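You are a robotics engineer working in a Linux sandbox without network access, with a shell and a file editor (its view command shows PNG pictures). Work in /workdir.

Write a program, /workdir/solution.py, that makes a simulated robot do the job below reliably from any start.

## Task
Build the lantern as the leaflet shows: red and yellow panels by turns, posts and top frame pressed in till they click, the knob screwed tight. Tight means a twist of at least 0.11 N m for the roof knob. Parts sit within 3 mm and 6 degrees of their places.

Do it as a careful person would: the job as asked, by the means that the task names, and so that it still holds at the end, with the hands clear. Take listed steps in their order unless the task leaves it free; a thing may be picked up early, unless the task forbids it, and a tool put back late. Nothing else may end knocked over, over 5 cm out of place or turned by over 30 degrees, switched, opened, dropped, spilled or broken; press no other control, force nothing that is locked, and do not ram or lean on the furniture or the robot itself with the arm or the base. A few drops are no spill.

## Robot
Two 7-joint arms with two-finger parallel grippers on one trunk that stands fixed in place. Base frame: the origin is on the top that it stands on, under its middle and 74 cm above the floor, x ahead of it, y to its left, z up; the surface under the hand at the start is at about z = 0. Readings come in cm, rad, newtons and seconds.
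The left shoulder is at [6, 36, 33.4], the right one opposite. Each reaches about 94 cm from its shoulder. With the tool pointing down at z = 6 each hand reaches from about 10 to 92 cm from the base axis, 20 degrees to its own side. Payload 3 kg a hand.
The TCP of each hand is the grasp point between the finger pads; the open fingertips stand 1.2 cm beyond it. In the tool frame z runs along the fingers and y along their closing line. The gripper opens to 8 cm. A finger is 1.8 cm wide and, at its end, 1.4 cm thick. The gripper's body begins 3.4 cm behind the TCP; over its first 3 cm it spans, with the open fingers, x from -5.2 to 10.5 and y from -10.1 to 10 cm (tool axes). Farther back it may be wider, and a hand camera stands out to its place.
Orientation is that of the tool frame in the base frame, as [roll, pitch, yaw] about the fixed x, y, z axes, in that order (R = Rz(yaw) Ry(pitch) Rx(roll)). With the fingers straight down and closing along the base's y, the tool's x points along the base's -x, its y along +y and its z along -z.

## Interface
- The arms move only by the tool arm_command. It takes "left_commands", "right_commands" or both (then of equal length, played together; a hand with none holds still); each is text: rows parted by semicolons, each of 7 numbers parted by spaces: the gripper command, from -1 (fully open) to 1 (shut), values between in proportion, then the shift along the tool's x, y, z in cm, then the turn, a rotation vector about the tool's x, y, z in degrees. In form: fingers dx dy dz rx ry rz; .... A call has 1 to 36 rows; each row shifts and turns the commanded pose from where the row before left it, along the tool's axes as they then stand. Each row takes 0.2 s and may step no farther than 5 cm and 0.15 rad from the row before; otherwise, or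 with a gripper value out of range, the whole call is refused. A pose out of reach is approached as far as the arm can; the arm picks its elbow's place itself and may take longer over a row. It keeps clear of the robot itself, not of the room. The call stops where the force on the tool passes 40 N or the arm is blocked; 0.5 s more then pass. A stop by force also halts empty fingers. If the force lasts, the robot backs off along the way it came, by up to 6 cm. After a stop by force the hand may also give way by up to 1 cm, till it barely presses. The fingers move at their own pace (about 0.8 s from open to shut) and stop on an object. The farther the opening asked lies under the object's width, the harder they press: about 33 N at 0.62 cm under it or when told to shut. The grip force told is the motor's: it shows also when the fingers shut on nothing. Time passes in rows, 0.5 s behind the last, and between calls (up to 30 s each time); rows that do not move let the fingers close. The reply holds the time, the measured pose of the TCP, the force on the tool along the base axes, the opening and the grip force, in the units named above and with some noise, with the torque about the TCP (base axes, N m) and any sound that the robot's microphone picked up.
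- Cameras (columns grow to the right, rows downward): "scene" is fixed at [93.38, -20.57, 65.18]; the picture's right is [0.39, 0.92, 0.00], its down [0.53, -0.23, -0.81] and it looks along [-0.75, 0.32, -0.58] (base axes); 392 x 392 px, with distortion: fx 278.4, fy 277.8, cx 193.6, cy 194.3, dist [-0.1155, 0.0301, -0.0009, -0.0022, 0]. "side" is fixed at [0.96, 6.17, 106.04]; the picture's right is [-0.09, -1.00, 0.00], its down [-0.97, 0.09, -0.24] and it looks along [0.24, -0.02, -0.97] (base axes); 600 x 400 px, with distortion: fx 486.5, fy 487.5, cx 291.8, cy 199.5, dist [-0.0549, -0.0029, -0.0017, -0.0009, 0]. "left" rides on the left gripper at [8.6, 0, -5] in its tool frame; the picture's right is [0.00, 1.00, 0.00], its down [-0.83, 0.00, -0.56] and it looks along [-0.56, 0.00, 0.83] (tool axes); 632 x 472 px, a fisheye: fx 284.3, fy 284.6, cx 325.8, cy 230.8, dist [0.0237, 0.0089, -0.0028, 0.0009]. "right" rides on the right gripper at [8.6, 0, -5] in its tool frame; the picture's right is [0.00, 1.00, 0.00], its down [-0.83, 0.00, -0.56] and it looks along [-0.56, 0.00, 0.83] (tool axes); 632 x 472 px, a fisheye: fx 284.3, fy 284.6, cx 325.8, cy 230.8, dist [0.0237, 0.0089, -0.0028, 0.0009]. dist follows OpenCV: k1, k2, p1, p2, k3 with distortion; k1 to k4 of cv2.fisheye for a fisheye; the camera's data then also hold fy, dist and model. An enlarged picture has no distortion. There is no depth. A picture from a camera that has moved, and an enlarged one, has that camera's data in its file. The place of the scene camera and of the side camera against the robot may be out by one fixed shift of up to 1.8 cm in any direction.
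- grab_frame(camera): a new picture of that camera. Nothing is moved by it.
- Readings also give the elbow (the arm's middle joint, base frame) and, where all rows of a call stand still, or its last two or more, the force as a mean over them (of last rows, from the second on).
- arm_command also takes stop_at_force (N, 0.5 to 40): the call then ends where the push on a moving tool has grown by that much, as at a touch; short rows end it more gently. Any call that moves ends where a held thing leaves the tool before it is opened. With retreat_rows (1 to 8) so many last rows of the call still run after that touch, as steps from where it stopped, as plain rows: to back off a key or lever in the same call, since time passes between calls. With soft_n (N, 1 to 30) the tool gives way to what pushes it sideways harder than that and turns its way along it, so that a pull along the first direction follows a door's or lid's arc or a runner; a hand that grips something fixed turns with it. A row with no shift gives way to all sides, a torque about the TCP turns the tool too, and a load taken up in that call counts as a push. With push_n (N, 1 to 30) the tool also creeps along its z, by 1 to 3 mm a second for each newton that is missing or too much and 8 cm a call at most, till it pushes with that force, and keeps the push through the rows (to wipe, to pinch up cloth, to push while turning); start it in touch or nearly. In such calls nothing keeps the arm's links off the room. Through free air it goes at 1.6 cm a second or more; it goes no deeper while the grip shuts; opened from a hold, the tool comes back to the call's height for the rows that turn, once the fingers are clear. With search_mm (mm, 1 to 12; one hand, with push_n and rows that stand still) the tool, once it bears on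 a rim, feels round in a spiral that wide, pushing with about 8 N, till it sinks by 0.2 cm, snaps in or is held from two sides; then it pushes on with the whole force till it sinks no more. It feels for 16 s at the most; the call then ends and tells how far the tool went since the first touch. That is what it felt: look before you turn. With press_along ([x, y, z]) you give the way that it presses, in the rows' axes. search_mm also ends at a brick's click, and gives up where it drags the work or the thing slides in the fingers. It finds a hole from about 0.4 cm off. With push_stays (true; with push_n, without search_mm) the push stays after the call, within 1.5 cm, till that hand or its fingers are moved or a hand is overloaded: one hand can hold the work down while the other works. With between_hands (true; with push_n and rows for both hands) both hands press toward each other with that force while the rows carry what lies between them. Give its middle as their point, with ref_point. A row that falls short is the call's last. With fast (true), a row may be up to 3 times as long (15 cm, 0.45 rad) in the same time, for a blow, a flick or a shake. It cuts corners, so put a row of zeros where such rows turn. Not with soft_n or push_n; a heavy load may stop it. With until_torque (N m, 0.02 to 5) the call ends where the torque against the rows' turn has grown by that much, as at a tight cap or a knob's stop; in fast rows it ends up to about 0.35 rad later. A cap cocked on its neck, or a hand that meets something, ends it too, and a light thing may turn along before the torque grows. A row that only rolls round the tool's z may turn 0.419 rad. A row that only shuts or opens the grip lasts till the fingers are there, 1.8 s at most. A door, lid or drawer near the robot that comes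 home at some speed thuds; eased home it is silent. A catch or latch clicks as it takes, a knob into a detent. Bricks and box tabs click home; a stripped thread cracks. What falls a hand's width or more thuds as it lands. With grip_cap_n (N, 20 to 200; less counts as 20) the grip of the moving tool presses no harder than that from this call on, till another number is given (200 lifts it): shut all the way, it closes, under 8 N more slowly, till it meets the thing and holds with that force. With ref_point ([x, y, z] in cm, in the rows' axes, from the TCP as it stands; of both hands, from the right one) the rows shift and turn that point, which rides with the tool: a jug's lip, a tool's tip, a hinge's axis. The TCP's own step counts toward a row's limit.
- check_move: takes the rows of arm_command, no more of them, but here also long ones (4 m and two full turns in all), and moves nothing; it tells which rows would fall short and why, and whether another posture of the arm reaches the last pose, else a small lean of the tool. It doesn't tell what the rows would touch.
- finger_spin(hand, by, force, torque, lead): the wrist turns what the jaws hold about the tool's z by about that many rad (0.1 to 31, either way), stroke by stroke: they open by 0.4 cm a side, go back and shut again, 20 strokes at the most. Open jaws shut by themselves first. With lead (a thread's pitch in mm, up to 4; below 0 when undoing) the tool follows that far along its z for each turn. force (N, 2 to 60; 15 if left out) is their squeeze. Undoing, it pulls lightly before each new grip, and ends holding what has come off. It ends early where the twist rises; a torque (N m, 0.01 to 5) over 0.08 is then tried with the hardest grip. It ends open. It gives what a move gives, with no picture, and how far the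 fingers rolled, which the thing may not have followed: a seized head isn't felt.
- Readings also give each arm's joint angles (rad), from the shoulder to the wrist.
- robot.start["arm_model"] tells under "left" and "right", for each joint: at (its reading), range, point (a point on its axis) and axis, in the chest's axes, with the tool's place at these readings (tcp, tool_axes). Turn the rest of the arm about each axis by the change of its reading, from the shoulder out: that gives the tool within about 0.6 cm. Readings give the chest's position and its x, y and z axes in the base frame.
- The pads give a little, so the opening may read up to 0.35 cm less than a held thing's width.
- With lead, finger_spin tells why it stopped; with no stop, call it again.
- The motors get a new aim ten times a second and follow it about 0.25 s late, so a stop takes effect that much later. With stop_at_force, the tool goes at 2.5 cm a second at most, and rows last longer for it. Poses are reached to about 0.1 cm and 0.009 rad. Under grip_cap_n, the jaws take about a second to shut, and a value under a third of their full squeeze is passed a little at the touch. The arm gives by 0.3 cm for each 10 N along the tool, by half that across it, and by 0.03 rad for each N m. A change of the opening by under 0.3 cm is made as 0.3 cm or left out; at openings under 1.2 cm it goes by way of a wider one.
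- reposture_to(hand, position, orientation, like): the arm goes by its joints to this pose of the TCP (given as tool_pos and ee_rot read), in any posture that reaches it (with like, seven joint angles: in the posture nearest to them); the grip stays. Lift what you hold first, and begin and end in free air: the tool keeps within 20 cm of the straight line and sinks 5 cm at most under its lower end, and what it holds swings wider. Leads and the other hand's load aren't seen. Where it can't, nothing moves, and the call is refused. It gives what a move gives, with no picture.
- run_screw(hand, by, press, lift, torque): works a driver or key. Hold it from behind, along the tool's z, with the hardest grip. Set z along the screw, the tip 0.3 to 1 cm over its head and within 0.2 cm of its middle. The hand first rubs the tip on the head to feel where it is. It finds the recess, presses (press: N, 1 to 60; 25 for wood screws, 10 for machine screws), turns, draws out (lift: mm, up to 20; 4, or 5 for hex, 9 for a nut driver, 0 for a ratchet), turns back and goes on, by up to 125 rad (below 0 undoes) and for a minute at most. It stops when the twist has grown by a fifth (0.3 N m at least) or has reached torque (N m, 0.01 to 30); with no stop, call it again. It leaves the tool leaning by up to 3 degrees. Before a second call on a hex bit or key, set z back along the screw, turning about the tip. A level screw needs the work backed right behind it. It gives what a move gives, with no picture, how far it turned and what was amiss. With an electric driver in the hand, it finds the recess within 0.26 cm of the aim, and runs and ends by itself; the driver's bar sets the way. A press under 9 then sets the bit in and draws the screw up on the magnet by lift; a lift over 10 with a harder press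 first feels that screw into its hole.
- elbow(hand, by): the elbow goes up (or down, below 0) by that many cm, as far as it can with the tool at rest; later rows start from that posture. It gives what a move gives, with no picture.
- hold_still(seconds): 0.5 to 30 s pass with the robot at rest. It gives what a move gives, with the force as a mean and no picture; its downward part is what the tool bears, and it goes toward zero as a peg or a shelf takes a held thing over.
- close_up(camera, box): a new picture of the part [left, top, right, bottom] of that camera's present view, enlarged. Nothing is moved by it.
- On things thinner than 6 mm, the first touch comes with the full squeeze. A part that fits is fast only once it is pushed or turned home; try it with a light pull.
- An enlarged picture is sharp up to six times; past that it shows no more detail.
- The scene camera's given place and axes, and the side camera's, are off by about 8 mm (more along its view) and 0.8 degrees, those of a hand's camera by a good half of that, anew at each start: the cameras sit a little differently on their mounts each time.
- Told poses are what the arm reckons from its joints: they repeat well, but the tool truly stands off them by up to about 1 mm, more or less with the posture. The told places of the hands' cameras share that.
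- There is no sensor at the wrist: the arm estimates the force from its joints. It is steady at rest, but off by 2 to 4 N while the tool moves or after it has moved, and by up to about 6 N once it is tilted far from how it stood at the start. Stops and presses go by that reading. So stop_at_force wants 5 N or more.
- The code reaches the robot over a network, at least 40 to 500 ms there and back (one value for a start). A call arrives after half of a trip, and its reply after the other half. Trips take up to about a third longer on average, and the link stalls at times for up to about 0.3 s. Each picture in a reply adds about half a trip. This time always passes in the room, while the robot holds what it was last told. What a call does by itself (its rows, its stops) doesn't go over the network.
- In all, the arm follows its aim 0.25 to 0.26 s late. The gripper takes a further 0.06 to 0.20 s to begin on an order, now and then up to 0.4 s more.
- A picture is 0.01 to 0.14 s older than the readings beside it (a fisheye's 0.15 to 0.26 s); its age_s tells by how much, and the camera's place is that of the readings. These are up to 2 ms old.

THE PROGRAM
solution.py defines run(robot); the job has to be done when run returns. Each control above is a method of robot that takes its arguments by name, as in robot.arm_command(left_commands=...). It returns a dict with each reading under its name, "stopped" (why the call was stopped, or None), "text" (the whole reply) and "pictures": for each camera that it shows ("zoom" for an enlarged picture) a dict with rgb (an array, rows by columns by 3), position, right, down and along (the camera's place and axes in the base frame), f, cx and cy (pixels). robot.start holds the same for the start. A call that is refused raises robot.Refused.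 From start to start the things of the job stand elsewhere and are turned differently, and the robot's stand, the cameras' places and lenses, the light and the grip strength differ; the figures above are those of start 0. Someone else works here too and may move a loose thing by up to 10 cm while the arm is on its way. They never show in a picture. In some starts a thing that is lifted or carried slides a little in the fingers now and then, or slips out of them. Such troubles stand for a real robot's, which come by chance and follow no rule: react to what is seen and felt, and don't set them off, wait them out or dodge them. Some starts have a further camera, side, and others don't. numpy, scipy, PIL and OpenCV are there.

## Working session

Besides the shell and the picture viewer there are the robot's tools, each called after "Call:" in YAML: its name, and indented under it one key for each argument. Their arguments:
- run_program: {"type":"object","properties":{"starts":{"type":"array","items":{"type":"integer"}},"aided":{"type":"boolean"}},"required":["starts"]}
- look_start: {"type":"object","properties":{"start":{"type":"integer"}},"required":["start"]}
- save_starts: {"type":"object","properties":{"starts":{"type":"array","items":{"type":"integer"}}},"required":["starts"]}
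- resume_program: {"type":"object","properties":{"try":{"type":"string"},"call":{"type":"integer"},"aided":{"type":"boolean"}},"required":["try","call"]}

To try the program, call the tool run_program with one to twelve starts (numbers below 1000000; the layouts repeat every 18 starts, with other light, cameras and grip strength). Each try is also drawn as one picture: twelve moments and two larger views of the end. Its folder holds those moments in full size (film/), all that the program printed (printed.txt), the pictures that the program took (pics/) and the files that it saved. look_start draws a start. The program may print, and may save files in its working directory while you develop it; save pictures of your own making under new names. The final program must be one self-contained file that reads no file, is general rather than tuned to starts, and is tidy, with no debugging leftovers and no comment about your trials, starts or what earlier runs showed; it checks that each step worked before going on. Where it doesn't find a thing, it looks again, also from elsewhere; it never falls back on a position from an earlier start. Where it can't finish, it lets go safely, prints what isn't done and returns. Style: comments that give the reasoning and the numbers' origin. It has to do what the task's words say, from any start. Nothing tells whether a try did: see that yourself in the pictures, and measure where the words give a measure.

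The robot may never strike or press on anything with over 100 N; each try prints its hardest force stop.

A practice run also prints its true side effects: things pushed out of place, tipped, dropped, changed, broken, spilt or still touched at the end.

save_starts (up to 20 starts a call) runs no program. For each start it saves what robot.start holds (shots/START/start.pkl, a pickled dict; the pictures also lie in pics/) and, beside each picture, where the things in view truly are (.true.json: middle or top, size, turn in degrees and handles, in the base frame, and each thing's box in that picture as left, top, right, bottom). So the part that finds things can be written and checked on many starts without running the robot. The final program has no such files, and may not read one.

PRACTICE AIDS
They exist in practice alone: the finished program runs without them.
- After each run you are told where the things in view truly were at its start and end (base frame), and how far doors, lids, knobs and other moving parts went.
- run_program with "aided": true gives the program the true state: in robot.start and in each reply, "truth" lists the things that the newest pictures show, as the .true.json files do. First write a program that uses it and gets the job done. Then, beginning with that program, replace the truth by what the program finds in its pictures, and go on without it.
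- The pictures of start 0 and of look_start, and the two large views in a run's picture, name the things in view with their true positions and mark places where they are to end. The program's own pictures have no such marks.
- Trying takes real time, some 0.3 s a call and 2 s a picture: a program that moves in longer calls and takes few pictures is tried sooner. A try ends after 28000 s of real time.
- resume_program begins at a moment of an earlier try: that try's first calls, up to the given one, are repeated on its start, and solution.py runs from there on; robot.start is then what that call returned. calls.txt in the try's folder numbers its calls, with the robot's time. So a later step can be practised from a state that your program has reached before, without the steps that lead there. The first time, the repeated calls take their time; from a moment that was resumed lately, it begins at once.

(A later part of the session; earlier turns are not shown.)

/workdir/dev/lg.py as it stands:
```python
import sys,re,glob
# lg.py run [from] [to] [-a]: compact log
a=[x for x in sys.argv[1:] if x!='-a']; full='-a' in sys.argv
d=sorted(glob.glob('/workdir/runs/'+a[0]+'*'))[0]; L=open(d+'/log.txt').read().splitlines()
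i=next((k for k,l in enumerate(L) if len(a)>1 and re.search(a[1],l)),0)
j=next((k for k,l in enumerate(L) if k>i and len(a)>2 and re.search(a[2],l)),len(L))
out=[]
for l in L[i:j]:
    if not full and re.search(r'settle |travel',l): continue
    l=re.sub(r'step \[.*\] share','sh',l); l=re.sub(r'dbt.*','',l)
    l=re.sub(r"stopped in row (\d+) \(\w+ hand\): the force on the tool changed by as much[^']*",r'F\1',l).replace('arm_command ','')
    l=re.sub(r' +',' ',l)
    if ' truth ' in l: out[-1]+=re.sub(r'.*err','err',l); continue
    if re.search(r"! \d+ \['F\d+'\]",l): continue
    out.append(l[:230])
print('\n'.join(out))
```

Call:
run_program:
  starts: [40,41,51,43,37,38,44,46,48,49]
  aided: true

```text
start 40: the program ran to its end; ended at 537 s after 357 calls; force stops 0; side effects: none; picture: runs/034_start40/film.png
truly, at the start (base frame, cm): lantern base middle [39.3, -10.6, 1.2], turned -90.0 degrees; candle holder middle [25.1, -6.9, 1.4], turned 20.0 degrees; battery candle middle [12.1, 11.4, 3.5], turned -128.0 degrees; fish panel middle [29.4, 25.5, 6.1], turned -90.0 degrees; blossom panel middle [38.0, 25.5, 6.1], turned -90.0 degrees; fish panel middle [33.6, 25.5, 6.1], turned -90.0 degrees; blossom panel middle [42.2, 25.5, 6.1], turned -90.0 degrees; fish panel middle [46.4, 25.5, 6.1], turned -90.0 degrees; blossom panel middle [50.4, 25.5, 6.1], turned -90.0 degrees; lantern roof middle [41.5, -32.2, 2.9], turned -90.0 degrees; lantern post middle [27.5, -46.5, 6.7], turned -90.0 degrees; lantern post middle [31.7, -46.5, 6.7], turned -90.0 degrees; lantern post middle [35.9, -46.5, 6.7], turned -90.0 degrees; lantern post middle [40.1, -46.5, 6.7], turned -90.0 degrees; lantern post middle [44.3, -46.5, 6.7], turned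 -90.0 degrees; lantern post middle [48.5, -46.5, 6.7], turned -90.0 degrees
truly, at the end (base frame, cm): lantern base middle [39.3, -10.6, 1.2], turned -90.0 degrees; candle holder middle [39.4, -10.6, 2.6], turned -169.0 degrees; battery candle middle [39.4, -10.6, 5.0], turned 4.0 degrees; fish panel middle [29.4, 25.5, 6.1], turned -90.0 degrees; blossom panel middle [38.0, 25.5, 6.1], turned -90.0 degrees; fish panel middle [33.6, 25.5, 6.1], turned -90.0 degrees; blossom panel middle [42.2, 25.5, 6.1], turned -90.0 degrees; fish panel middle [46.4, 25.5, 6.1], turned -90.0 degrees; blossom panel middle [50.4, 25.5, 6.1], turned -90.0 degrees; lantern roof middle [41.5, -32.2, 2.9], turned -90.0 degrees; lantern post middle [27.5, -46.5, 6.7], turned -90.0 degrees; lantern post middle [31.7, -46.5, 6.7], turned -90.0 degrees; lantern post middle [35.9, -46.5, 6.7], turned -90.0 degrees; lantern post middle [40.1, -46.5, 6.7], turned -90.0 degrees; lantern post middle [44.5, -13.6, 7.3], turned -75.0 degrees; lantern post middle [34.1, -7.6, 7.3], turned 111.0 degrees
Trying again: the candle holder slipped out.
Trying again: the candle slipped out.
Trying again: the post slipped out.

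start 41: the program ran to its end; ended at 495 s after 258 calls; force stops 0; side effects: none; picture: runs/034_start41/film.png
truly, at the start (base frame, cm): lantern base middle [38.5, -10.6, 1.2], turned -92.0 degrees; candle holder middle [23.2, -9.7, 1.4], turned -132.0 degrees; battery candle middle [18.3, 15.1, 3.5], turned 35.0 degrees; fish panel middle [28.3, 27.2, 6.1], turned -90.0 degrees; blossom panel middle [37.0, 27.1, 6.1], turned -90.0 degrees; fish panel middle [32.5, 27.2, 6.1], turned -90.0 degrees; blossom panel middle [41.2, 27.1, 6.1], turned -90.0 degrees; fish panel middle [45.4, 27.1, 6.1], turned -90.0 degrees; blossom panel middle [49.3, 27.1, 6.1], turned -90.0 degrees; lantern roof middle [41.2, -31.8, 2.9], turned -90.0 degrees; lantern post middle [27.2, -46.1, 6.7], turned -90.0 degrees; lantern post middle [31.4, -46.1, 6.7], turned -90.0 degrees; lantern post middle [35.6, -46.1, 6.7], turned -90.0 degrees; lantern post middle [39.8, -46.1, 6.7], turned -90.0 degrees; lantern post middle [44.0, -46.2, 6.7], turned -90.0 degrees; lantern post middle [48.2, -46.2, 6.7], turned -90.0 degrees
truly, at the end (base frame, cm): lantern base middle [38.5, -10.6, 1.2], turned -92.0 degrees; candle holder middle [23.2, -9.7, 1.4], turned -132.0 degrees; battery candle middle [18.3, 15.1, 3.5], turned 35.0 degrees; fish panel middle [28.3, 27.2, 6.1], turned -90.0 degrees; blossom panel middle [37.0, 27.1, 6.1], turned -90.0 degrees; fish panel middle [32.5, 27.2, 6.1], turned -90.0 degrees; blossom panel middle [41.2, 27.1, 6.1], turned -90.0 degrees; fish panel middle [40.7, 7.3, 4.0], turned -90.0 degrees; blossom panel middle [49.3, 27.1, 6.1], turned -90.0 degrees; lantern roof middle [41.2, -31.8, 2.9], turned -90.0 degrees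; lantern post middle [27.2, -46.1, 6.7], turned -90.0 degrees; lantern post middle [31.4, -46.1, 6.7], turned -90.0 degrees; lantern post middle [35.6, -46.1, 6.7], turned -90.0 degrees; lantern post middle [39.8, -46.1, 6.7], turned -90.0 degrees; lantern post middle [44.0, -46.2, 6.7], turned -90.0 degrees; lantern post middle [48.2, -46.2, 6.7], turned -90.0 degrees
Trying again: the red panel slipped out.
Stopped the red panel can't be found

start 51: the program ran to its end; ended at 595 s after 357 calls; force stops 1, the hardest at 40 N; side effects: none; picture: runs/034_start51/film.png
truly, at the start (base frame, cm): lantern base middle [36.5, -4.7, 1.2], turned -98.0 degrees; candle holder middle [30.0, 17.2, 2.0], turned 47.0 degrees; battery candle middle [14.5, -0.6, 3.5], turned 73.0 degrees; fish panel middle [29.4, 30.5, 6.1], turned -90.0 degrees; blossom panel middle [38.0, 30.5, 6.1], turned -90.0 degrees; fish panel middle [33.6, 30.5, 6.1], turned -90.0 degrees; blossom panel middle [42.2, 30.5, 6.1], turned -90.0 degrees; fish panel middle [46.4, 30.5, 6.1], turned -90.0 degrees; blossom panel middle [50.4, 30.5, 6.1], turned -90.0 degrees; lantern roof middle [31.5, -28.8, 3.4], turned -166.0 degrees; lantern post middle [27.5, -41.5, 6.7], turned -90.0 degrees; lantern post middle [31.7, -41.5, 6.7], turned -90.0 degrees; lantern post middle [35.9, -41.5, 6.7], turned -90.0 degrees; lantern post middle [40.1, -41.5, 6.7], turned -90.0 degrees; lantern post middle [44.3, -41.5, 6.7], turned -90.0 degrees; lantern post middle [48.5, -41.5, 6.7], turned -90.0 degrees
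truly, at the end (base frame, cm): lantern base middle [36.5, -4.7, 1.2], turned -98.0 degrees; candle holder middle [30.0, 17.2, 2.0], turned 47.0 degrees; battery candle middle [14.5, -0.6, 3.5], turned 73.0 degrees; fish panel middle [29.4, 30.5, 6.1], turned -90.0 degrees; blossom panel middle [38.0, 30.5, 6.1], turned -90.0 degrees; fish panel middle [33.6, 30.5, 6.1], turned -90.0 degrees; blossom panel middle [42.2, 30.5, 6.1], turned -90.0 degrees; fish panel middle [46.4, 30.5, 6.1], turned -90.0 degrees; blossom panel middle [50.4, 30.5, 6.1], turned -90.0 degrees; lantern roof middle [31.5, -28.8, 3.4], turned -166.0 degrees; lantern post middle [27.5, -41.5, 6.7], turned -90.0 degrees; lantern post middle [31.7, -41.5, 6.7], turned -90.0 degrees; lantern post middle [35.9, -41.5, 6.7], turned -90.0 degrees; lantern post middle [40.1, -41.5, 6.7], turned -90.0 degrees; lantern post middle [44.3, -41.5, 6.7], turned -90.0 degrees; lantern post middle [49.7, -30.7, 1.9], turned -53.0 degrees
Trying again: the post slipped out.
Trying again: the lantern can't be made out.
Stopped the post doesn't go in

start 43: the program ran to its end; ended at 2551 s after 1494 calls; force stops 1, the hardest at 40 N; side effects: none; picture: runs/034_start43/film.png
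truly, at the start (base frame, cm): lantern base middle [33.1, -4.9, 1.2], turned -88.0 degrees; candle holder middle [23.5, 42.8, 1.4], turned 28.0 degrees; battery candle middle [16.8, -5.2, 3.5], turned -140.0 degrees; fish panel middle [24.4, 30.5, 6.1], turned -90.0 degrees; blossom panel middle [33.0, 30.5, 6.1], turned -90.0 degrees; fish panel middle [28.6, 30.5, 6.1], turned -90.0 degrees; blossom panel middle [37.2, 30.5, 6.1], turned -90.0 degrees; fish panel middle [41.4, 30.5, 6.1], turned -90.0 degrees; blossom panel middle [45.4, 30.5, 6.1], turned -90.0 degrees; lantern roof middle [36.5, -27.2, 2.9], turned -90.0 degrees; lantern post middle [22.5, -41.5, 6.7], turned -90.0 degrees; lantern post middle [26.7, -41.5, 6.7], turned -90.0 degrees; lantern post middle [30.9, -41.5, 6.7], turned -90.0 degrees; lantern post middle [35.1, -41.5, 6.7], turned -90.0 degrees; lantern post middle [39.3, -41.5, 6.7], turned -90.0 degrees; lantern post middle [43.5, -41.5, 6.7], turned -90.0 degrees
truly, at the end (base frame, cm): lantern base middle [33.3, -4.8, 1.2], turned -87.0 degrees; candle holder middle [33.3, -4.8, 2.6], turned 30.0 degrees; battery candle middle [33.2, -4.8, 5.0], turned -61.0 degrees; fish panel middle [36.1, -9.2, 6.7], turned 32.0 degrees; blossom panel middle [30.8, -9.3, 6.7], turned 152.0 degrees; fish panel middle [35.6, -0.1, 6.7], turned -28.0 degrees; blossom panel middle [38.5, -4.6, 6.7], turned -88.0 degrees; fish panel middle [28.1, -5.0, 6.7], turned -88.0 degrees; blossom panel middle [30.4, -0.5, 6.7], turned -147.0 degrees; lantern roof middle [33.3, -4.8, 15.9], turned -52.0 degrees; lantern post middle [38.3, -1.6, 7.3], turned -104.0 degrees; lantern post middle [33.0, 1.2, 7.3], turned -147.0 degrees; lantern post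 middle [33.5, -10.8, 7.3], turned -58.0 degrees; lantern post middle [28.2, -8.0, 7.3], turned -13.0 degrees; lantern post middle [27.9, -2.0, 7.3], turned -58.0 degrees; lantern post middle [38.6, -7.6, 7.3], turned -178.0 degrees
Trying again: the candle holder slipped out.
Trying again: the hand met something on its way to the red panel.
Trying again: the knob doesn't go in.
Trying again: the knob isn't where it was.
The lantern is built.

start 37: the program ran to its end; ended at 63 s after 278 calls; force stops 0; side effects: none; picture: runs/034_start37/film.png
truly, at the start (base frame, cm): lantern base middle [41.2, 0.1, 1.2], turned -82.0 degrees; candle holder middle [26.5, 2.2, 1.4], turned -157.0 degrees; battery candle middle [17.7, 4.0, 3.5], turned 140.0 degrees; fish panel middle [28.3, 37.6, 6.1], turned -90.0 degrees; blossom panel middle [36.9, 37.6, 6.1], turned -90.0 degrees; fish panel middle [32.5, 37.6, 6.1], turned -90.0 degrees; blossom panel middle [41.1, 37.7, 6.1], turned -90.0 degrees; fish panel middle [45.3, 37.7, 6.1], turned -90.0 degrees; blossom panel middle [49.3, 37.7, 6.1], turned -90.0 degrees; lantern roof middle [34.3, -23.0, 2.9], turned -118.0 degrees; lantern post middle [27.5, -36.5, 6.7], turned -90.0 degrees; lantern post middle [31.7, -36.5, 6.7], turned -90.0 degrees; lantern post middle [35.9, -36.5, 6.7], turned -90.0 degrees; lantern post middle [40.1, -36.5, 6.7], turned -90.0 degrees; lantern post middle [44.3, -36.5, 6.7], turned -90.0 degrees; lantern post middle [48.5, -36.5, 6.7], turned -90.0 degrees
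truly, at the end (base frame, cm): lantern base middle [41.2, 0.1, 1.2], turned -82.0 degrees; candle holder middle [26.5, 2.2, 1.4], turned -157.0 degrees; battery candle middle [17.7, 4.0, 3.5], turned 140.0 degrees; fish panel middle [28.3, 37.6, 6.1], turned -90.0 degrees; blossom panel middle [36.9, 37.6, 6.1], turned -90.0 degrees; fish panel middle [32.5, 37.6, 6.1], turned -90.0 degrees; blossom panel middle [41.1, 37.7, 6.1], turned -90.0 degrees; fish panel middle [45.3, 37.7, 6.1], turned -90.0 degrees; blossom panel middle [49.3, 37.7, 6.1], turned -90.0 degrees; lantern roof middle [34.3, -23.0, 2.9], turned -118.0 degrees; lantern post middle [27.5, -36.5, 6.7], turned -90.0 degrees; lantern post middle [31.7, -36.5, 6.7], turned -90.0 degrees; lantern post middle [35.9, -36.5, 6.7], turned -90.0 degrees; lantern post middle [40.1, -36.5, 6.7], turned -90.0 degrees; lantern post middle [44.3, -36.5, 6.7], turned -90.0 degrees; lantern post middle [48.5, -36.5, 6.7], turned -90.0 degrees

start 38: the program ran to its end; ended at 93 s after 278 calls; force stops 0; side effects: none; picture: runs/034_start38/film.png
truly, at the start (base frame, cm): lantern base middle [36.3, 0.5, 1.2], turned -87.0 degrees; candle holder middle [14.5, 10.1, 1.4], turned -153.0 degrees; battery candle middle [19.2, 1.2, 3.5], turned 47.0 degrees; fish panel middle [24.4, 35.5, 6.1], turned -90.0 degrees; blossom panel middle [33.1, 35.5, 6.1], turned -90.0 degrees; fish panel middle [28.6, 35.5, 6.1], turned -90.0 degrees; blossom panel middle [37.3, 35.5, 6.1], turned -90.0 degrees; fish panel middle [41.5, 35.5, 6.1], turned -90.0 degrees; blossom panel middle [45.4, 35.5, 6.1], turned -90.0 degrees; lantern roof middle [35.2, -21.5, 2.9], turned -92.0 degrees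; lantern post middle [20.6, -35.2, 6.7], turned -92.0 degrees; lantern post middle [24.8, -35.4, 6.7], turned -92.0 degrees; lantern post middle [29.0, -35.6, 6.7], turned -92.0 degrees; lantern post middle [33.2, -35.7, 6.7], turned -92.0 degrees; lantern post middle [37.4, -35.9, 6.7], turned -92.0 degrees; lantern post middle [41.6, -36.1, 6.7], turned -92.0 degrees
truly, at the end (base frame, cm): lantern base middle [36.3, 0.5, 1.2], turned -87.0 degrees; candle holder middle [14.5, 10.1, 1.4], turned -153.0 degrees; battery candle middle [19.2, 1.2, 3.5], turned 47.0 degrees; fish panel middle [24.4, 35.5, 6.1], turned -90.0 degrees; blossom panel middle [33.1, 35.5, 6.1], turned -90.0 degrees; fish panel middle [28.6, 35.5, 6.1], turned -90.0 degrees; blossom panel middle [37.3, 35.5, 6.1], turned -90.0 degrees; fish panel middle [41.5, 35.5, 6.1], turned -90.0 degrees; blossom panel middle [45.4, 35.5, 6.1], turned -90.0 degrees; lantern roof middle [35.2, -21.5, 2.9], turned -92.0 degrees; lantern post middle [20.6, -35.2, 6.7], turned -92.0 degrees; lantern post middle [24.8, -35.4, 6.7], turned -92.0 degrees; lantern post middle [29.0, -35.6, 6.7], turned -92.0 degrees; lantern post middle [33.2, -35.7, 6.7], turned -92.0 degrees; lantern post middle [41.6, -36.1, 6.7], turned -92.0 degrees; top frame middle [39.8, 21.1, 4.0], turned -90.0 degrees

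start 44: the program ran to its end; ended at 676 s after 479 calls; force stops 0; side effects: none; picture: runs/034_start44/film.png
truly, at the start (base frame, cm): lantern base middle [33.8, 6.5, 1.2], turned -90.0 degrees; candle holder middle [10.4, 22.1, 1.4], turned -77.0 degrees; battery candle middle [26.6, 27.6, 4.1], turned 7.0 degrees; fish panel middle [23.4, 40.5, 6.1], turned -90.0 degrees; blossom panel middle [32.1, 40.6, 6.1], turned -90.0 degrees; fish panel middle [27.6, 40.6, 6.1], turned -90.0 degrees; blossom panel middle [36.3, 40.6, 6.1], turned -90.0 degrees; fish panel middle [40.5, 40.7, 6.1], turned -90.0 degrees; blossom panel middle [44.4, 40.7, 6.1], turned -90.0 degrees; lantern roof middle [36.5, -17.2, 2.9], turned -90.0 degrees; lantern post middle [22.5, -31.5, 6.7], turned -90.0 degrees; lantern post middle [26.7, -31.5, 6.7], turned -90.0 degrees; lantern post middle [30.9, -31.5, 6.7], turned -90.0 degrees; lantern post middle [35.1, -31.5, 6.7], turned -90.0 degrees; lantern post middle [39.3, -31.5, 6.7], turned -90.0 degrees; lantern post middle [43.5, -31.5, 6.7], turned -90.0 degrees
truly, at the end (base frame, cm): lantern base middle [33.9, 6.5, 1.2], turned -91.0 degrees; candle holder middle [34.0, 6.5, 2.6], turned -162.0 degrees; battery candle middle [34.1, 6.4, 5.0], turned 114.0 degrees; fish panel middle [23.4, 40.5, 6.1], turned -90.0 degrees; blossom panel middle [32.1, 40.6, 6.1], turned -90.0 degrees; fish panel middle [43.0, 52.3, 2.2], turned -2.0 degrees; blossom panel middle [36.3, 40.6, 6.1], turned -90.0 degrees; fish panel middle [36.5, 2.0, 6.7], turned 30.0 degrees; blossom panel middle [44.4, 40.7, 6.1], turned -90.0 degrees; lantern roof middle [36.5, -17.2, 2.9], turned -90.0 degrees; lantern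 post middle [28.8, 9.6, 7.3], turned 103.0 degrees; lantern post middle [34.0, 12.5, 7.3], turned -151.0 degrees; lantern post middle [39.1, 3.4, 7.3], turned 89.0 degrees; lantern post middle [39.2, 9.4, 7.3], turned 179.0 degrees; lantern post middle [33.9, 0.5, 7.3], turned 91.0 degrees; lantern post middle [28.7, 3.6, 7.3], turned 75.0 degrees
Trying again: the red panel slipped out.
Stopped, as the red panel can't be found. Not put in: red panel, red panel, yellow panel, yellow panel, yellow panel, top frame, roof, knob.

start 46: the program ran to its end; ended at 1787 s after 1183 calls; force stops 0; side effects: none; picture: runs/034_start46/film.png
truly, at the start (base frame, cm): lantern base middle [30.5, 4.4, 1.2], turned -86.0 degrees; candle holder middle [32.1, 52.2, 1.4], turned -133.0 degrees; battery candle middle [57.4, 30.0, 3.5], turned 157.0 degrees; fish panel middle [19.4, 40.5, 6.1], turned -90.0 degrees; blossom panel middle [28.1, 40.5, 6.1], turned -90.0 degrees; fish panel middle [23.6, 40.5, 6.1], turned -90.0 degrees; blossom panel middle [32.3, 40.5, 6.1], turned -90.0 degrees; fish panel middle [36.5, 40.5, 6.1], turned -90.0 degrees; blossom panel middle [40.4, 40.5, 6.1], turned -90.0 degrees; lantern roof middle [31.5, -17.2, 2.9], turned -90.0 degrees; lantern post middle [17.5, -31.5, 6.7], turned -90.0 degrees; lantern post middle [21.7, -31.5, 6.7], turned -90.0 degrees; lantern post middle [25.9, -31.5, 6.7], turned -90.0 degrees; lantern post middle [30.1, -31.5, 6.7], turned -90.0 degrees; lantern post middle [34.3, -31.5, 6.7], turned -90.0 degrees; lantern post middle [38.5, -31.5, 6.7], turned -90.0 degrees
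truly, at the end (base frame, cm): lantern base middle [30.5, 4.3, 1.2], turned -86.0 degrees; candle holder middle [30.5, 4.3, 2.6], turned -55.0 degrees; battery candle middle [30.5, 4.3, 5.0], turned 68.0 degrees; fish panel middle [19.2, 40.4, 6.1], turned -90.0 degrees; blossom panel middle [36.5, 40.4, 6.1], turned -90.0 degrees; fish panel middle [32.8, 9.0, 6.7], turned 155.0 degrees; blossom panel middle [32.1, 40.5, 6.1], turned -89.0 degrees; fish panel middle [33.5, 0.1, 6.7], turned -146.0 degrees; blossom panel middle [40.4, 40.5, 6.1], turned -90.0 degrees; lantern roof middle [31.5, -17.2, 2.9], turned -90.0 degrees; lantern post middle [25.1, 6.9, 7.3], turned 154.0 degrees; lantern post middle [30.1, 10.3, 7.3], turned -116.0 degrees; lantern post middle [35.5, 7.7, 7.3], turned 169.0 degrees; lantern post middle [35.9, 1.7, 7.3], turned 93.0 degrees; lantern post middle [31.0, -1.7, 7.3], turned -101.0 degrees; lantern post middle [25.6, 1.0, 7.3], turned -39.0 degrees
Trying again: the yellow panel isn't where it was.
Stopped, as the red panel couldn't be put in. Not put in: red panel, yellow panel, yellow panel, yellow panel, top frame, roof, knob.

start 48: the program ran to its end; ended at 1649 s after 933 calls; force stops 0; side effects: none; picture: runs/034_start48/film.png
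truly, at the start (base frame, cm): lantern base middle [32.5, -0.9, 1.2], turned -87.0 degrees; candle holder middle [5.0, 8.2, 1.4], turned -172.0 degrees; battery candle middle [20.5, 5.9, 3.5], turned -101.0 degrees; fish panel middle [23.8, 37.8, 6.1], turned -95.0 degrees; blossom panel middle [32.5, 37.0, 6.1], turned -95.0 degrees; fish panel middle [28.0, 37.4, 6.1], turned -95.0 degrees; blossom panel middle [36.6, 36.6, 6.1], turned -95.0 degrees; fish panel middle [40.8, 36.3, 6.1], turned -95.0 degrees; blossom panel middle [44.7, 35.9, 6.1], turned -95.0 degrees; lantern roof middle [36.5, -22.2, 2.9], turned -90.0 degrees; lantern post middle [22.5, -36.5, 6.7], turned -90.0 degrees; lantern post middle [26.7, -36.5, 6.7], turned -90.0 degrees; lantern post middle [30.9, -36.5, 6.7], turned -90.0 degrees; lantern post middle [35.1, -36.5, 6.7], turned -90.0 degrees; lantern post middle [39.3, -36.5, 6.7], turned -90.0 degrees; lantern post middle [43.5, -36.5, 6.7], turned -90.0 degrees
truly, at the end (base frame, cm): lantern base middle [32.3, -1.1, 1.2], turned -77.0 degrees; candle holder middle [32.3, -1.1, 2.6], turned -156.0 degrees; battery candle middle [32.2, -1.2, 5.0], turned -5.0 degrees; fish panel middle [33.9, 4.2, 6.7], turned -17.0 degrees; blossom panel middle [36.9, -0.1, 6.7], turned -77.0 degrees; fish panel middle [35.5, -4.7, 6.7], turned 43.0 degrees; blossom panel middle [30.6, -6.5, 6.7], turned 163.0 degrees; fish panel middle [27.2, -2.4, 6.7], turned -76.0 degrees; blossom panel middle [28.7, 2.6, 6.7], turned 43.0 degrees; lantern roof middle [32.3, -1.1, 15.9], turned -153.0 degrees; lantern post middle [36.6, 3.0, 7.3], turned -47.0 degrees; lantern post middle [30.9, 4.7, 7.3], turned -122.0 degrees; lantern post middle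 [27.9, -5.3, 7.3], turned 103.0 degrees; lantern post middle [38.0, -2.9, 7.3], turned -17.0 degrees; lantern post middle [26.5, 0.6, 7.3], turned 72.0 degrees; lantern post middle [33.6, -7.0, 7.3], turned -32.0 degrees
The lantern is built.

start 49: the program ran to its end; ended at 1734 s after 1001 calls; force stops 0; side effects: none; picture: runs/034_start49/film.png
truly, at the start (base frame, cm): lantern base middle [39.4, -6.1, 1.2], turned -89.0 degrees; candle holder middle [18.1, 17.8, 1.4], turned -63.0 degrees; battery candle middle [20.0, -1.0, 3.5], turned -52.0 degrees; fish panel middle [29.4, 30.5, 6.1], turned -90.0 degrees; blossom panel middle [38.0, 30.5, 6.1], turned -90.0 degrees; fish panel middle [33.6, 30.5, 6.1], turned -90.0 degrees; blossom panel middle [42.2, 30.5, 6.1], turned -90.0 degrees; fish panel middle [46.4, 30.5, 6.1], turned -90.0 degrees; blossom panel middle [50.4, 30.5, 6.1], turned -90.0 degrees; lantern roof middle [41.5, -27.2, 2.9], turned -90.0 degrees; lantern post middle [27.5, -41.5, 6.7], turned -90.0 degrees; lantern post middle [31.7, -41.5, 6.7], turned -90.0 degrees; lantern post middle [35.9, -41.5, 6.7], turned -90.0 degrees; lantern post middle [40.1, -41.5, 6.7], turned -90.0 degrees; lantern post middle [44.3, -41.5, 6.7], turned -90.0 degrees; lantern post middle [48.5, -41.5, 6.7], turned -90.0 degrees
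truly, at the end (base frame, cm): lantern base middle [39.4, -6.0, 1.2], turned -89.0 degrees; candle holder middle [39.4, -6.0, 2.6], turned -93.0 degrees; battery candle middle [39.4, -6.0, 5.0], turned -91.0 degrees; fish panel middle [41.9, -1.5, 6.7], turned 151.0 degrees; blossom panel middle [44.6, -6.0, 6.7], turned -90.0 degrees; fish panel middle [42.0, -10.5, 6.7], turned -149.0 degrees; blossom panel middle [36.8, -10.5, 6.7], turned 151.0 degrees; fish panel middle [34.2, -6.1, 6.7], turned 90.0 degrees; blossom panel middle [36.7, -1.6, 6.7], turned -149.0 degrees; lantern roof middle [39.4, -6.0, 15.9], turned 167.0 degrees; lantern post middle [44.6, -3.0, 7.3], turned 1.0 degrees; lantern post middle [39.3, 0.0, 7.3], turned 30.0 degrees; lantern post middle [34.2, -9.1, 7.3], turned -104.0 degrees; lantern post middle [44.6, -9.0, 7.3], turned 135.0 degrees; lantern post middle [39.5, -12.0, 7.3], turned 47.0 degrees; lantern post middle [34.2, -3.1, 7.3], turned -89.0 degrees
Trying again: the candle isn't where it was.
The lantern is built.
```

```bash
cd /workdir; ls -d runs/034*; python3 dev/lg.py 034_start41 "=====" | cut -c1-200 | head -70
```

```text
runs/034_start37
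runs/034_start38
runs/034_start40
runs/034_start41
runs/034_start43
runs/034_start44
runs/034_start46
runs/034_start48
runs/034_start49
runs/034_start51
 86 ===== red panel (45.32 26.84 0.60 T0.0 y89.2) 117.0 call 64
 90 WAY 1.9 left (45.32 26.84 9.50 t0.0 h89 y-91) -> (33.34 -10.47 10.10 t0.0 h88 y-92) True 0.3
 95 fit#9 red panel (45.23 27.05 0.60 T1.4 y89.3) sh 1.00 n50 err [-0.03 -0.05 -0.01] tilt 1 yaw -90.0
 103 gripped red panel 0.25 [ 0. -0. 0.008]
 106 FORCED DROP red panel (40.39 13.72 9.79 T1.0 y88.8)
 111 SETBACK the red panel slipped out
 111 ===== red panel (23.95 -10.38 0.15 t90.0 h-180 y45) 161.2 call 87
 117 inspect red panel (39.45 2.79 0.00 T0.0 y-9.5) 0.576
 124 inspect red panel (40.64 3.58 0.60 T0.0 y88.2) 0.619
 126 fit#10 red panel framed (40.72 3.70 0.62 T0.6 y90.2) sh 0.17 n20 err [-0.03 -3.6 2.12] tilt 89 yaw -90.0
 126 fit#11 red panel framed (40.55 3.51 12.71 t0.4 h-170 y88) sh 0.25 n30 err [-0.11 -3.78 3.21] tilt 89 yaw -90.0
 126 fit#12 red panel framed (48.52 6.95 0.74 t90.1 h9 y-111) sh 0.13 n18 err [ 2.39 -1.24 -3.25] tilt 89 yaw -90.0
 126 fit#13 red panel framed (36.63 5.87 0.85 t90.0 h-179 y-7) sh 0.24 n36 err [ 1.43 -1.38 -3.15] tilt 89 yaw -90.0
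 126 fit#14 red panel framed (36.59 5.89 0.85 t90.0 h-180 y0) sh 0.36 n44 err [ 1.39 -1.41 -3.14] tilt 89 yaw -90.0
 126 fit#15 red panel framed (48.52 5.90 0.87 t89.8 h0 y1) sh 0.33 n42 err [ 2.32 -1.41 -3.15] tilt 89 yaw -90.0
 126 fit#16 red panel framed (38.86 2.04 1.76 T27.0 y-63.7) sh 0.20 n29 err [-0.67 -3.06 2.67] tilt 89 yaw -90.0
 126 fit#17 red panel framed (40.86 7.54 12.12 t32.8 h71 y-77) sh 0.31 n46 err [-0.8 -2.59 3.49] tilt 89 yaw -90.0
 127 identify red panel (36.59 5.89 0.85 t90.0 h-180 y0) 0.358 0.27 #17
 133 inspect red panel (48.56 4.47 0.75 t90.0 h-24 y-159) 0.454
 135 fit#18 red panel framed (40.80 4.33 0.63 T0.5 y93.3) sh 0.26 n47 err [ 0.07 -2.93 2.13] tilt 89 yaw -90.0
 135 fit#19 red panel framed (40.70 4.04 12.73 t0.7 h165 y94) sh 0.26 n48 err [ 0.06 -3.28 3.23] tilt 89 yaw -90.0
 135 fit#20 red panel framed (36.13 6.58 0.77 t90.1 h175 y65) sh 0.14 n29 err [ 0.91 -1.18 -3.22] tilt 89 yaw -90.0
 136 fit#21 red panel framed (47.66 6.18 0.77 t90.0 h-0 y93) sh 0.21 n42 err [ 1.46 -1.07 -3.23] tilt 89 yaw -90.0
 136 fit#22 red panel framed (40.64 5.80 0.46 T16.0 y105.0) sh 0.23 n42 err [ 0.78 -2.76 1.75] tilt 89 yaw -90.0
 136 fit#23 red panel framed (43.08 3.50 12.09 t18.2 h-49 y106) sh 0.18 n39 err [ 1.25 -2.51 2.86] tilt 89 yaw -90.0
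 137 fit#24 red panel framed (40.30 2.13 1.27 T61.7 y38.5) sh 0.29 n60 err [ 0.66 -0.44 -0.12] tilt 89 yaw -90.0
 137 fit#25 red panel framed (42.65 12.02 7.28 t61.6 h77 y69) sh 0.29 n47 err [0.89 0. 0.66] tilt 89 yaw -90.0
 137 identify red panel (40.80 4.33 0.63 T0.5 y93.3) 0.26 0.237 #25
 161 search red panel (41.41 14.72 0.75 t90.0 h93 y-42) 0.422
 161 twisted [ 1.173 -1.012 -0.613 2.676 -0.513 1.408 -2.145]
 166 UNTWIST right (42.02 -23.95 40.03 t0.1 h62 y23) [ 0.318 -0.564 0.005 2.442 0.002 1.264 -0.086]
 170 inspect red panel (44.03 12.61 0.75 t90.0 h67 y-68) 0.621
 177 inspect red panel (45.49 9.93 0.75 t90.0 h2 y-133) 0.563
 179 fit#26 red panel framed (43.11 10.44 0.62 T0.5 y4.0) sh 0.28 n33 err [2.36 3.13 2.12] tilt 89 yaw -90.0
 179 fit#27 red panel framed (42.35 10.32 12.69 t0.2 h96 y3) sh 0.10 n12 err [1.65 3.01 3.19] tilt 89 yaw -90.0
 179 fit#28 red panel framed (44.31 6.46 0.76 t90.0 h-29 y169) sh 0.15 n20 err [-1.19 1.84 -3.24] tilt 89 yaw -90.0
 179 fit#29 red panel framed (33.29 12.80 0.76 t89.9 h151 y-107) sh 0.13 n18 err [-2.62 2.81 -3.24] tilt 89 yaw -90.0
 179 fit#30 red panel framed (41.82 9.33 2.46 T18.3 y10.6) sh 0.28 n33 err [2.6 2.92 3.68] tilt 89 yaw -90.0
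 180 fit#31 red panel framed (44.32 11.55 13.87 t21.1 h49 y15) sh 0.17 n20 err [2.31 2.76 4.74] tilt 89 yaw -90.0
 180 fit#32 red panel framed (41.53 2.41 1.78 T44.4 y-131.7) sh 0.26 n39 err [ 0.22 -1.09 1.71] tilt 89 yaw -90.0
 180 fit#33 red panel framed (40.40 10.03 9.85 t41.8 h97 y-117) sh 0.20 n30 err [ 0.15 -0.91 1.75] tilt 89 yaw -90.0
 180 identify red panel (43.11 10.44 0.62 T0.5 y4.0) 0.275 0.153 #33
 180 twisted [ 0.281 0.243 0.611 2.14 -0.192 0.81 -1.604]
 184 UNTWIST right (41.98 7.38 40.00 t0.3 h-172 y50) [ 0.265 0.009 0.616 1.885 -0.007 1.248 0.005]
 184 twisted [ 0.265 0.009 0.616 1.885 -0.007 1.248 0.005]
 185 UNTWIST right (41.98 7.38 39.99 t0.2 h-151 y50) [ 0.265 0.009 0.616 1.885 -0.007 1.248 0.003]
 191 inspect red panel (36.88 3.74 0.75 t90.0 h-124 y101) 0.534
 193 fit#34 red panel framed (41.55 7.52 0.59 T0.6 y60.1) sh 0.18 n33 err [0.91 0.23 2.09] tilt 89 yaw -90.0
 193 fit#35 red panel framed (41.73 7.51 12.66 t0.1 h-6 y61) sh 0.18 n34 err [1.01 0.21 3.16] tilt 89 yaw -90.0
 193 fit#36 red panel framed (37.17 3.40 0.78 t90.0 h-117 y-7) sh 0.16 n33 err [-1.04 1.01 -3.22] tilt 89 yaw -90.0
 193 fit#37 red panel framed (44.02 13.16 0.72 t90.1 h53 y-44) sh 0.13 n26 err [ 0.01 1.46 -3.27] tilt 89 yaw -90.0
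 194 fit#38 red panel framed (39.31 5.55 0.09 T26.1 y40.1) sh 0.31 n54 err [-0.79 0.59 1.02] tilt 89 yaw -90.0
 194 fit#39 red panel framed (39.70 10.91 11.02 t19.5 h97 y42) sh 0.14 n26 err [-0.78 1.79 1.84] tilt 89 yaw -90.0
 194 fit#40 red panel framed (43.04 1.93 2.99 t93.7 h-63 y-90) sh 0.16 n36 err [-0.16 -0.48 -0.66] tilt 89 yaw -90.0
 194 fit#41 red panel framed (37.62 12.20 3.47 t88.4 h119 y-72) sh 0.16 n36 err [-0.44 0.07 -0.68] tilt 89 yaw -90.0
 194 identify red panel (39.31 5.55 0.09 T26.1 y40.1) 0.312 0.386 #41
 194 twisted [ 0.286 0.719 0.866 1.449 -0.511 1.496 -2.985]
 199 UNTWIST right (42.02 14.91 40.04 t0.0 h142 y52) [ 0.976 0.199 -0.024 1.634 0.005 1.309 0.042]
 208 twisted [ 0.368 -0.92 -0.735 2.637 -0.581 1.323 -2.592]
 211 UNTWIST right (42.00 -52.03 40.04 t0.2 h-1 y-29) [-0.419 -0.513 0. 2.403 -0.002 1.255 0.08 ]
 221 search red panel (43.58 13.85 0.75 t90.0 h56 y-79) 0.423
 228 inspect red panel (39.78 7.10 0.60 T0.0 y51.5) 0.606
 230 twisted [ 0.176 0.302 0.771 2.117 -0.288 0.824 1.642]
 233 UNTWIST right (42.00 9.40 39.99 t0.3 h3 y53) [ 0.876 0.061 0.024 1.817 0.002 1.269 -0.023]
 237 inspect red panel (41.76 14.70 0.75 t90.0 h94 y-41) 0.509
 238 fit#42 red panel framed (40.07 7.42 0.61 T0.1 y89.1) sh 0.14 n14 err [-0.64 0.12 2.11] tilt 89 yaw -90.0
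 238 fit#43 red panel framed (40.32 7.26 12.72 t0.5 h-170 y90) sh 0.16 n19 err [-0.34 -0.03 3.22] tilt 89 yaw -90.0
 238 fit#44 red panel framed (42.42 15.12 0.75 t90.1 h92 y-12) sh 0.37 n41 err [ 1.94 2.32 -3.24] tilt 89 yaw -90.0
 238 fit#45 red panel framed (42.95 2.79 0.80 t89.9 h-87 y-30) sh 0.24 n31 err [ 1.94 0.98 -3.21] tilt 89 yaw -90.0
 238 fit#46 red panel framed (41.88 14.82 2.00 t88.3 h93 y-98) sh 0.40 n48 err [ 1.49 2.03 -2.17] tilt 89 yaw -90.0
```

```bash
cd /workdir; python3 dev/lg.py 034_start51 "=====" | cut -c1-200 | head -90
```

```text
 91 ===== post (48.34 -41.26 0.60 T0.0 y89.7) 112.8 call 68
 98 twisted [-0.031 -0.724 -0.66 2.468 -0.433 1.306 0.351]
 101 UNTWIST left (42.02 64.03 39.97 t0.1 h-94 y47) [-0.639 -0.319 -0.019 2.239 -0.009 1.222 0.169]
 101 WAY 0.4 right (48.34 -41.26 10.00 t0.0 h135 y-45) -> (31.71 -1.06 10.60 t0.0 h52 y-128) True 1.2
 105 fit#9 post (48.55 -41.44 0.61 T0.1 y89.7) sh 0.98 n108 err [ 0.06 0.06 -0.04] tilt 0 yaw -90.0
 108 gripped post 1.17 [-0.048 -0. 0.012]
 111 FORCED DROP post (44.15 -30.76 6.09 T0.1 y162.5)
 120 SETBACK the post slipped out
 120 ===== post (25.53 -1.08 0.60 t90.0 h-180 y0) 157.0 call 90
 127 inspect post (41.66 3.03 3.00 t90.0 h90 y-90) 0.394
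 134 inspect post (39.13 4.27 3.00 t90.0 h116 y-64) 0.347
 135 fit#10 post framed (44.12 -7.76 3.00 t90.0 h-69 y111) sh 0.03 n8 err [5.42 2.57 1.8 ] tilt 0 yaw -98.0
 136 fit#11 post framed (39.38 3.91 3.00 t90.0 h113 y113) sh 0.05 n11 err [5.21 3.02 1.8 ] tilt 0 yaw -98.0
 136 fit#12 post framed (40.77 3.89 1.46 T79.7 y131.7) sh 0.03 n7 err [5.39 2.74 1.34] tilt 0 yaw -98.0
 136 fit#13 post framed (42.97 -8.18 3.67 t79.8 h-80 y101) sh 0.03 n7 err [5.43 2.39 1.4 ] tilt 0 yaw -98.0
 136 fit#14 post framed (40.90 -10.60 3.90 t88.7 h-99 y66) sh 0.15 n36 err [5.32 0.07 2.56] tilt 0 yaw -98.0
 137 fit#15 post framed (42.73 1.62 3.69 t90.7 h82 y73) sh 0.17 n37 err [5.35 0.33 2.57] tilt 0 yaw -98.0
 137 identify post (42.73 1.62 3.69 t90.7 h82 y73) 0.166 0.135 #15
 147 inspect post (44.83 -5.37 3.00 t90.0 h-49 y131) 0.323
 148 fit#16 post framed (36.74 -4.21 2.40 T0.0 y-11.6) sh 0.00 n1 err [0.24 0.49 7.25] tilt 0 yaw -98.0
 149 fit#17 post framed (36.74 -4.21 14.80 t0.0 h-68 y-12) sh 0.00 n1 err [0.24 0.49 7.55] tilt 0 yaw -98.0
 149 fit#18 post framed (40.81 2.68 2.99 t90.0 h104 y-76) sh 0.04 n15 err [5.76 1.51 1.79] tilt 0 yaw -98.0
 149 fit#19 post framed (43.18 -9.47 2.99 t90.0 h-80 y-80) sh 0.03 n9 err [5.66 1.19 1.79] tilt 0 yaw -98.0
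 149 fit#20 post framed (42.16 1.72 2.28 T75.2 y-79.3) sh 0.05 n15 err [5.77 0.58 2.62] tilt 0 yaw -98.0
 150 fit#21 post framed (41.75 -10.17 5.58 t74.2 h-94 y-93) sh 0.03 n12 err [5.67 0.34 2.73] tilt 0 yaw -98.0
 150 fit#22 post framed (42.90 0.82 3.27 t91.2 h81 y-96) sh 0.16 n51 err [ 5.48 -0.46 2.2 ] tilt 0 yaw -98.0
 150 fit#23 post framed (41.00 -11.40 3.58 t87.8 h-99 y-94) sh 0.15 n52 err [ 5.48 -0.73 2.14] tilt 0 yaw -98.0
 150 identify post (42.90 0.82 3.27 t91.2 h81 y-96) 0.161 0.125 #23
 150 twisted [-0.73 -0.843 1.531 2.274 0.674 1.093 1.426]
 156 UNTWIST right (41.97 0.42 39.96 t0.1 h-149 y48) [ 0.744 -0.15 0.045 2.066 0.007 1.225 -0.049]
 173 search post (42.32 -30.14 1.20 t90.0 h175 y-5) 0.586
 179 inspect post (42.22 -30.31 1.20 t90.0 h-178 y2) 0.786
 181 twisted [ 0.969 -0.283 -0.873 2.595 -0.319 0.754 -1.218]
 183 UNTWIST right (41.99 -31.02 40.05 t0.2 h-15 y7) [ 0.134 -0.616 0.002 2.48 0.003 1.281 0.021]
 189 inspect post (42.09 -30.06 1.20 t90.0 h179 y-1) 0.766
 190 fit#24 post framed (42.41 -30.48 1.22 t90.4 h-178 y2) sh 0.34 n81 err [-0.74 0.29 -0.64] tilt 82 yaw -56.0
 191 fit#25 post framed (54.76 -30.14 1.26 t89.9 h2 y2) sh 0.30 n71 err [-0.49 0.29 -0.65] tilt 82 yaw -56.0
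 191 fit#26 post framed (42.50 -30.37 0.88 T81.7 y-30.9) sh 0.58 n144 err [-0.72 0.14 -0.15] tilt 82 yaw -56.0
 192 fit#27 post framed (55.67 -30.55 2.72 t82.4 h-1 y-1) sh 0.82 n193 err [0.47 0.12 0.02] tilt 82 yaw -56.0
 192 fit#28 post framed (56.56 -30.58 2.93 t82.3 h-1 y5) sh 0.59 n136 err [1.37 0.08 0.22] tilt 82 yaw -56.0
 192 fit#29 post framed (43.43 -30.43 1.11 T82.3 y77.9) sh 0.99 n235 err [0.22 0.11 0.02] tilt 82 yaw -56.0
 192 identify post (43.43 -30.43 1.11 T82.3 y77.9) 0.987 0.882 #29
 196 WAY 6.7 right (53.93 -30.54 2.54 t12.3 h-1 y179) -> (30.84 -7.00 11.80 t70.0 h52 y52) True 1.2
 204 fit#30 post (43.39 -30.41 1.09 T81.8 y77.2) sh 0.95 n111 err [0.18 0.11 0.05] tilt 82 yaw -56.0
 207 gripped post 1.13 [0.003 0. 0.069]
 214 fit#31 post framed (30.74 -6.83 5.40 T1.3 y-128.0) sh 0.59 n58 err [-0.04 0.03 0.15] tilt 2 yaw -140.0
 233 fit#32 post framed (30.77 -6.83 5.37 T1.4 y-128.0) sh 0.57 n115 err [-0.04 0.03 0.12] tilt 2 yaw -140.0
 234 fit#33 post framed (30.79 -6.80 5.28 T1.7 y-128.0) sh 0.55 n111 err [-0.05 0.02 0.03] tilt 2 yaw -140.0
 234 fit#34 post framed (30.72 -6.77 3.48 T2.1 y-127.8) sh 0.42 n78 err [-0.07 0.01 -1.78] tilt 2 yaw -140.0
 236 fit#35 lantern (36.42 -4.72 -0.01 T0.0 y21.8) sh 0.27 n27 
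 236 lean [] [([36.5, -4.7, 1.2], -98.0)]
 237 lantern? (29.56 -7.39 0.00 T0.0 y14.5) 0.268
 240 fit#36 post framed (30.88 -6.93 5.46 T0.6 y-128.7) sh 0.67 n67 err [-0.04 0.01 0.11] tilt 1 yaw -140.0
 262 fit#37 post framed (30.90 -6.92 5.42 T0.7 y-128.8) sh 0.61 n123 err [-0.04 0.02 0.07] tilt 1 yaw -140.0
 262 fit#38 post framed (30.90 -6.91 5.35 T0.9 y-128.7) sh 0.60 n120 err [-0.05 0.01 -0. ] tilt 1 yaw -140.0
 262 fit#39 post framed (30.91 -6.89 4.29 T2.0 y-128.7) sh 0.46 n92 err [-0.09 -0.07 -1.06] tilt 1 yaw -140.0
 264 fit#40 lantern (36.42 -4.73 -0.00 T0.0 y21.6) sh 0.28 n27 
 264 lean [] [([36.5, -4.7, 1.2], -98.0)]
 266 lantern? (32.58 -2.93 0.00 T0.0 y47.3) 0.236
 270 fit#41 post framed (30.95 -6.96 5.34 T0.6 y-128.2) sh 0.62 n61 err [-0.11 0. 0.09] tilt 0 yaw -140.0
 289 fit#42 post framed (30.94 -6.97 5.33 T0.6 y-128.2) sh 0.60 n121 err [-0.12 0. -0.02] tilt 0 yaw -140.0
 289 fit#43 post framed (30.93 -6.97 5.29 T0.6 y-128.2) sh 0.58 n116 err [-0.12 -0. -0.06] tilt 0 yaw -140.0
 289 fit#44 post framed (30.94 -6.98 4.25 T1.6 y-128.1) sh 0.47 n96 err [-0.17 -0.11 -1.1 ] tilt 0 yaw -140.0
 291 fit#45 lantern (36.41 -4.71 -0.00 T0.0 y21.7) sh 0.28 n27 
 291 lean [] [([36.5, -4.7, 1.2], -98.0)]
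 292 lantern? (30.18 -8.12 0.00 T0.0 y23.3) 0.26
 292 SETBACK the lantern can't be made out
 299 fit#46 post framed (43.29 -30.31 5.57 T82.2 y-5.2) sh 0.22 n22 err [0.08 0.05 0.09] tilt 82 yaw -57.0
 324 twisted [ 0.286 -0.92 -0.853 2.431 -0.651 1.452 0.555]
 327 UNTWIST left (42.04 63.96 40.03 t0.2 h-72 y47) [-0.644 -0.319 -0.012 2.238 -0.009 1.225 0.168]
 328 fit#47 post framed (43.16 -30.39 5.50 T82.1 y-4.1) sh 0.24 n51 err [ 0.05 0.01 -0.06] tilt 82 yaw -57.0
 328 fit#48 post framed (42.93 -30.36 6.36 t93.0 h179 y-1) sh 0.24 n52 err [-0.13 0.04 0.28] tilt 82 yaw -57.0
 328 fit#49 post framed (43.02 -30.92 5.33 t91.1 h-178 y2) sh 0.19 n38 err [-0.03 -0.24 -0.95] tilt 82 yaw -57.0
 339 touch -0.587 [ 0.102 -0.021] [ 0.1 -1.2 6.2]
 342 fit#50 post framed (43.30 -30.14 5.18 T82.2 y-2.8) sh 0.12 n11 err [-0. 0.17 -0.79] tilt 92 yaw -100.0
 367 twisted [ 0.182 -0.84 -0.801 2.45 -0.576 1.384 0.48 ]
 370 UNTWIST left (41.98 64.00 39.97 t0.1 h-43 y47) [-0.642 -0.319 -0.016 2.238 -0.007 1.223 0.171]
 370 fit#51 post framed (43.30 -30.09 5.17 T82.1 y-3.1) sh 0.12 n24 err [ 0.08 0.2 -0.9 ] tilt 92 yaw -100.0
 370 fit#52 post framed (43.08 -30.43 7.00 t87.9 h180 y-0) sh 0.36 n77 err [-0.08 0.03 -0.13] tilt 92 yaw -100.0
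 370 fit#53 post framed (42.11 -30.41 6.91 t85.4 h180 y-0) sh 0.29 n66 err [-1.06 0.05 -0.47] tilt 92 yaw -100.0
 379 touch -0.616 [ 0.06 -0.029] [-1.2 -0.6 5.2]
 382 fit#54 post framed (43.35 -30.43 5.15 T81.9 y-0.6) sh 0.17 n15 err [ 0.04 0.2 -0.99] tilt 93 yaw -106.0
 408 twisted [ 0.187 -0.838 -0.803 2.442 -0.576 1.395 0.485]
 411 UNTWIST left (42.06 64.03 40.01 t0.1 h-43 y47) [-0.642 -0.318 -0.017 2.236 -0.007 1.223 0.171]
 411 fit#55 post framed (43.36 -30.43 5.17 T82.0 y-0.6) sh 0.09 n18 err [ 0.05 0.2 -0.89] tilt 93 yaw -106.0
 411 fit#56 post framed (43.23 -30.79 7.17 t87.2 h-179 y1) sh 0.32 n68 err [-0.03 0.04 -0.03] tilt 93 yaw -106.0
 412 fit#57 post framed (44.32 -31.27 5.00 t94.0 h-176 y4) sh 0.16 n33 err [ 1.04 -0.18 -1.48] tilt 93 yaw -106.0
 417 touch -0.612 [ 0.05 -0.015] [ 1.4 -3.1 5.8]
 421 fit#58 post framed (43.32 -30.98 5.20 T82.3 y4.5) sh 0.34 n34 err [ 0.01 -0.05 -0.99] tilt 94 yaw -110.0
 447 twisted [ 0.197 -0.846 -0.81 2.442 -0.583 1.391 0.485]
```

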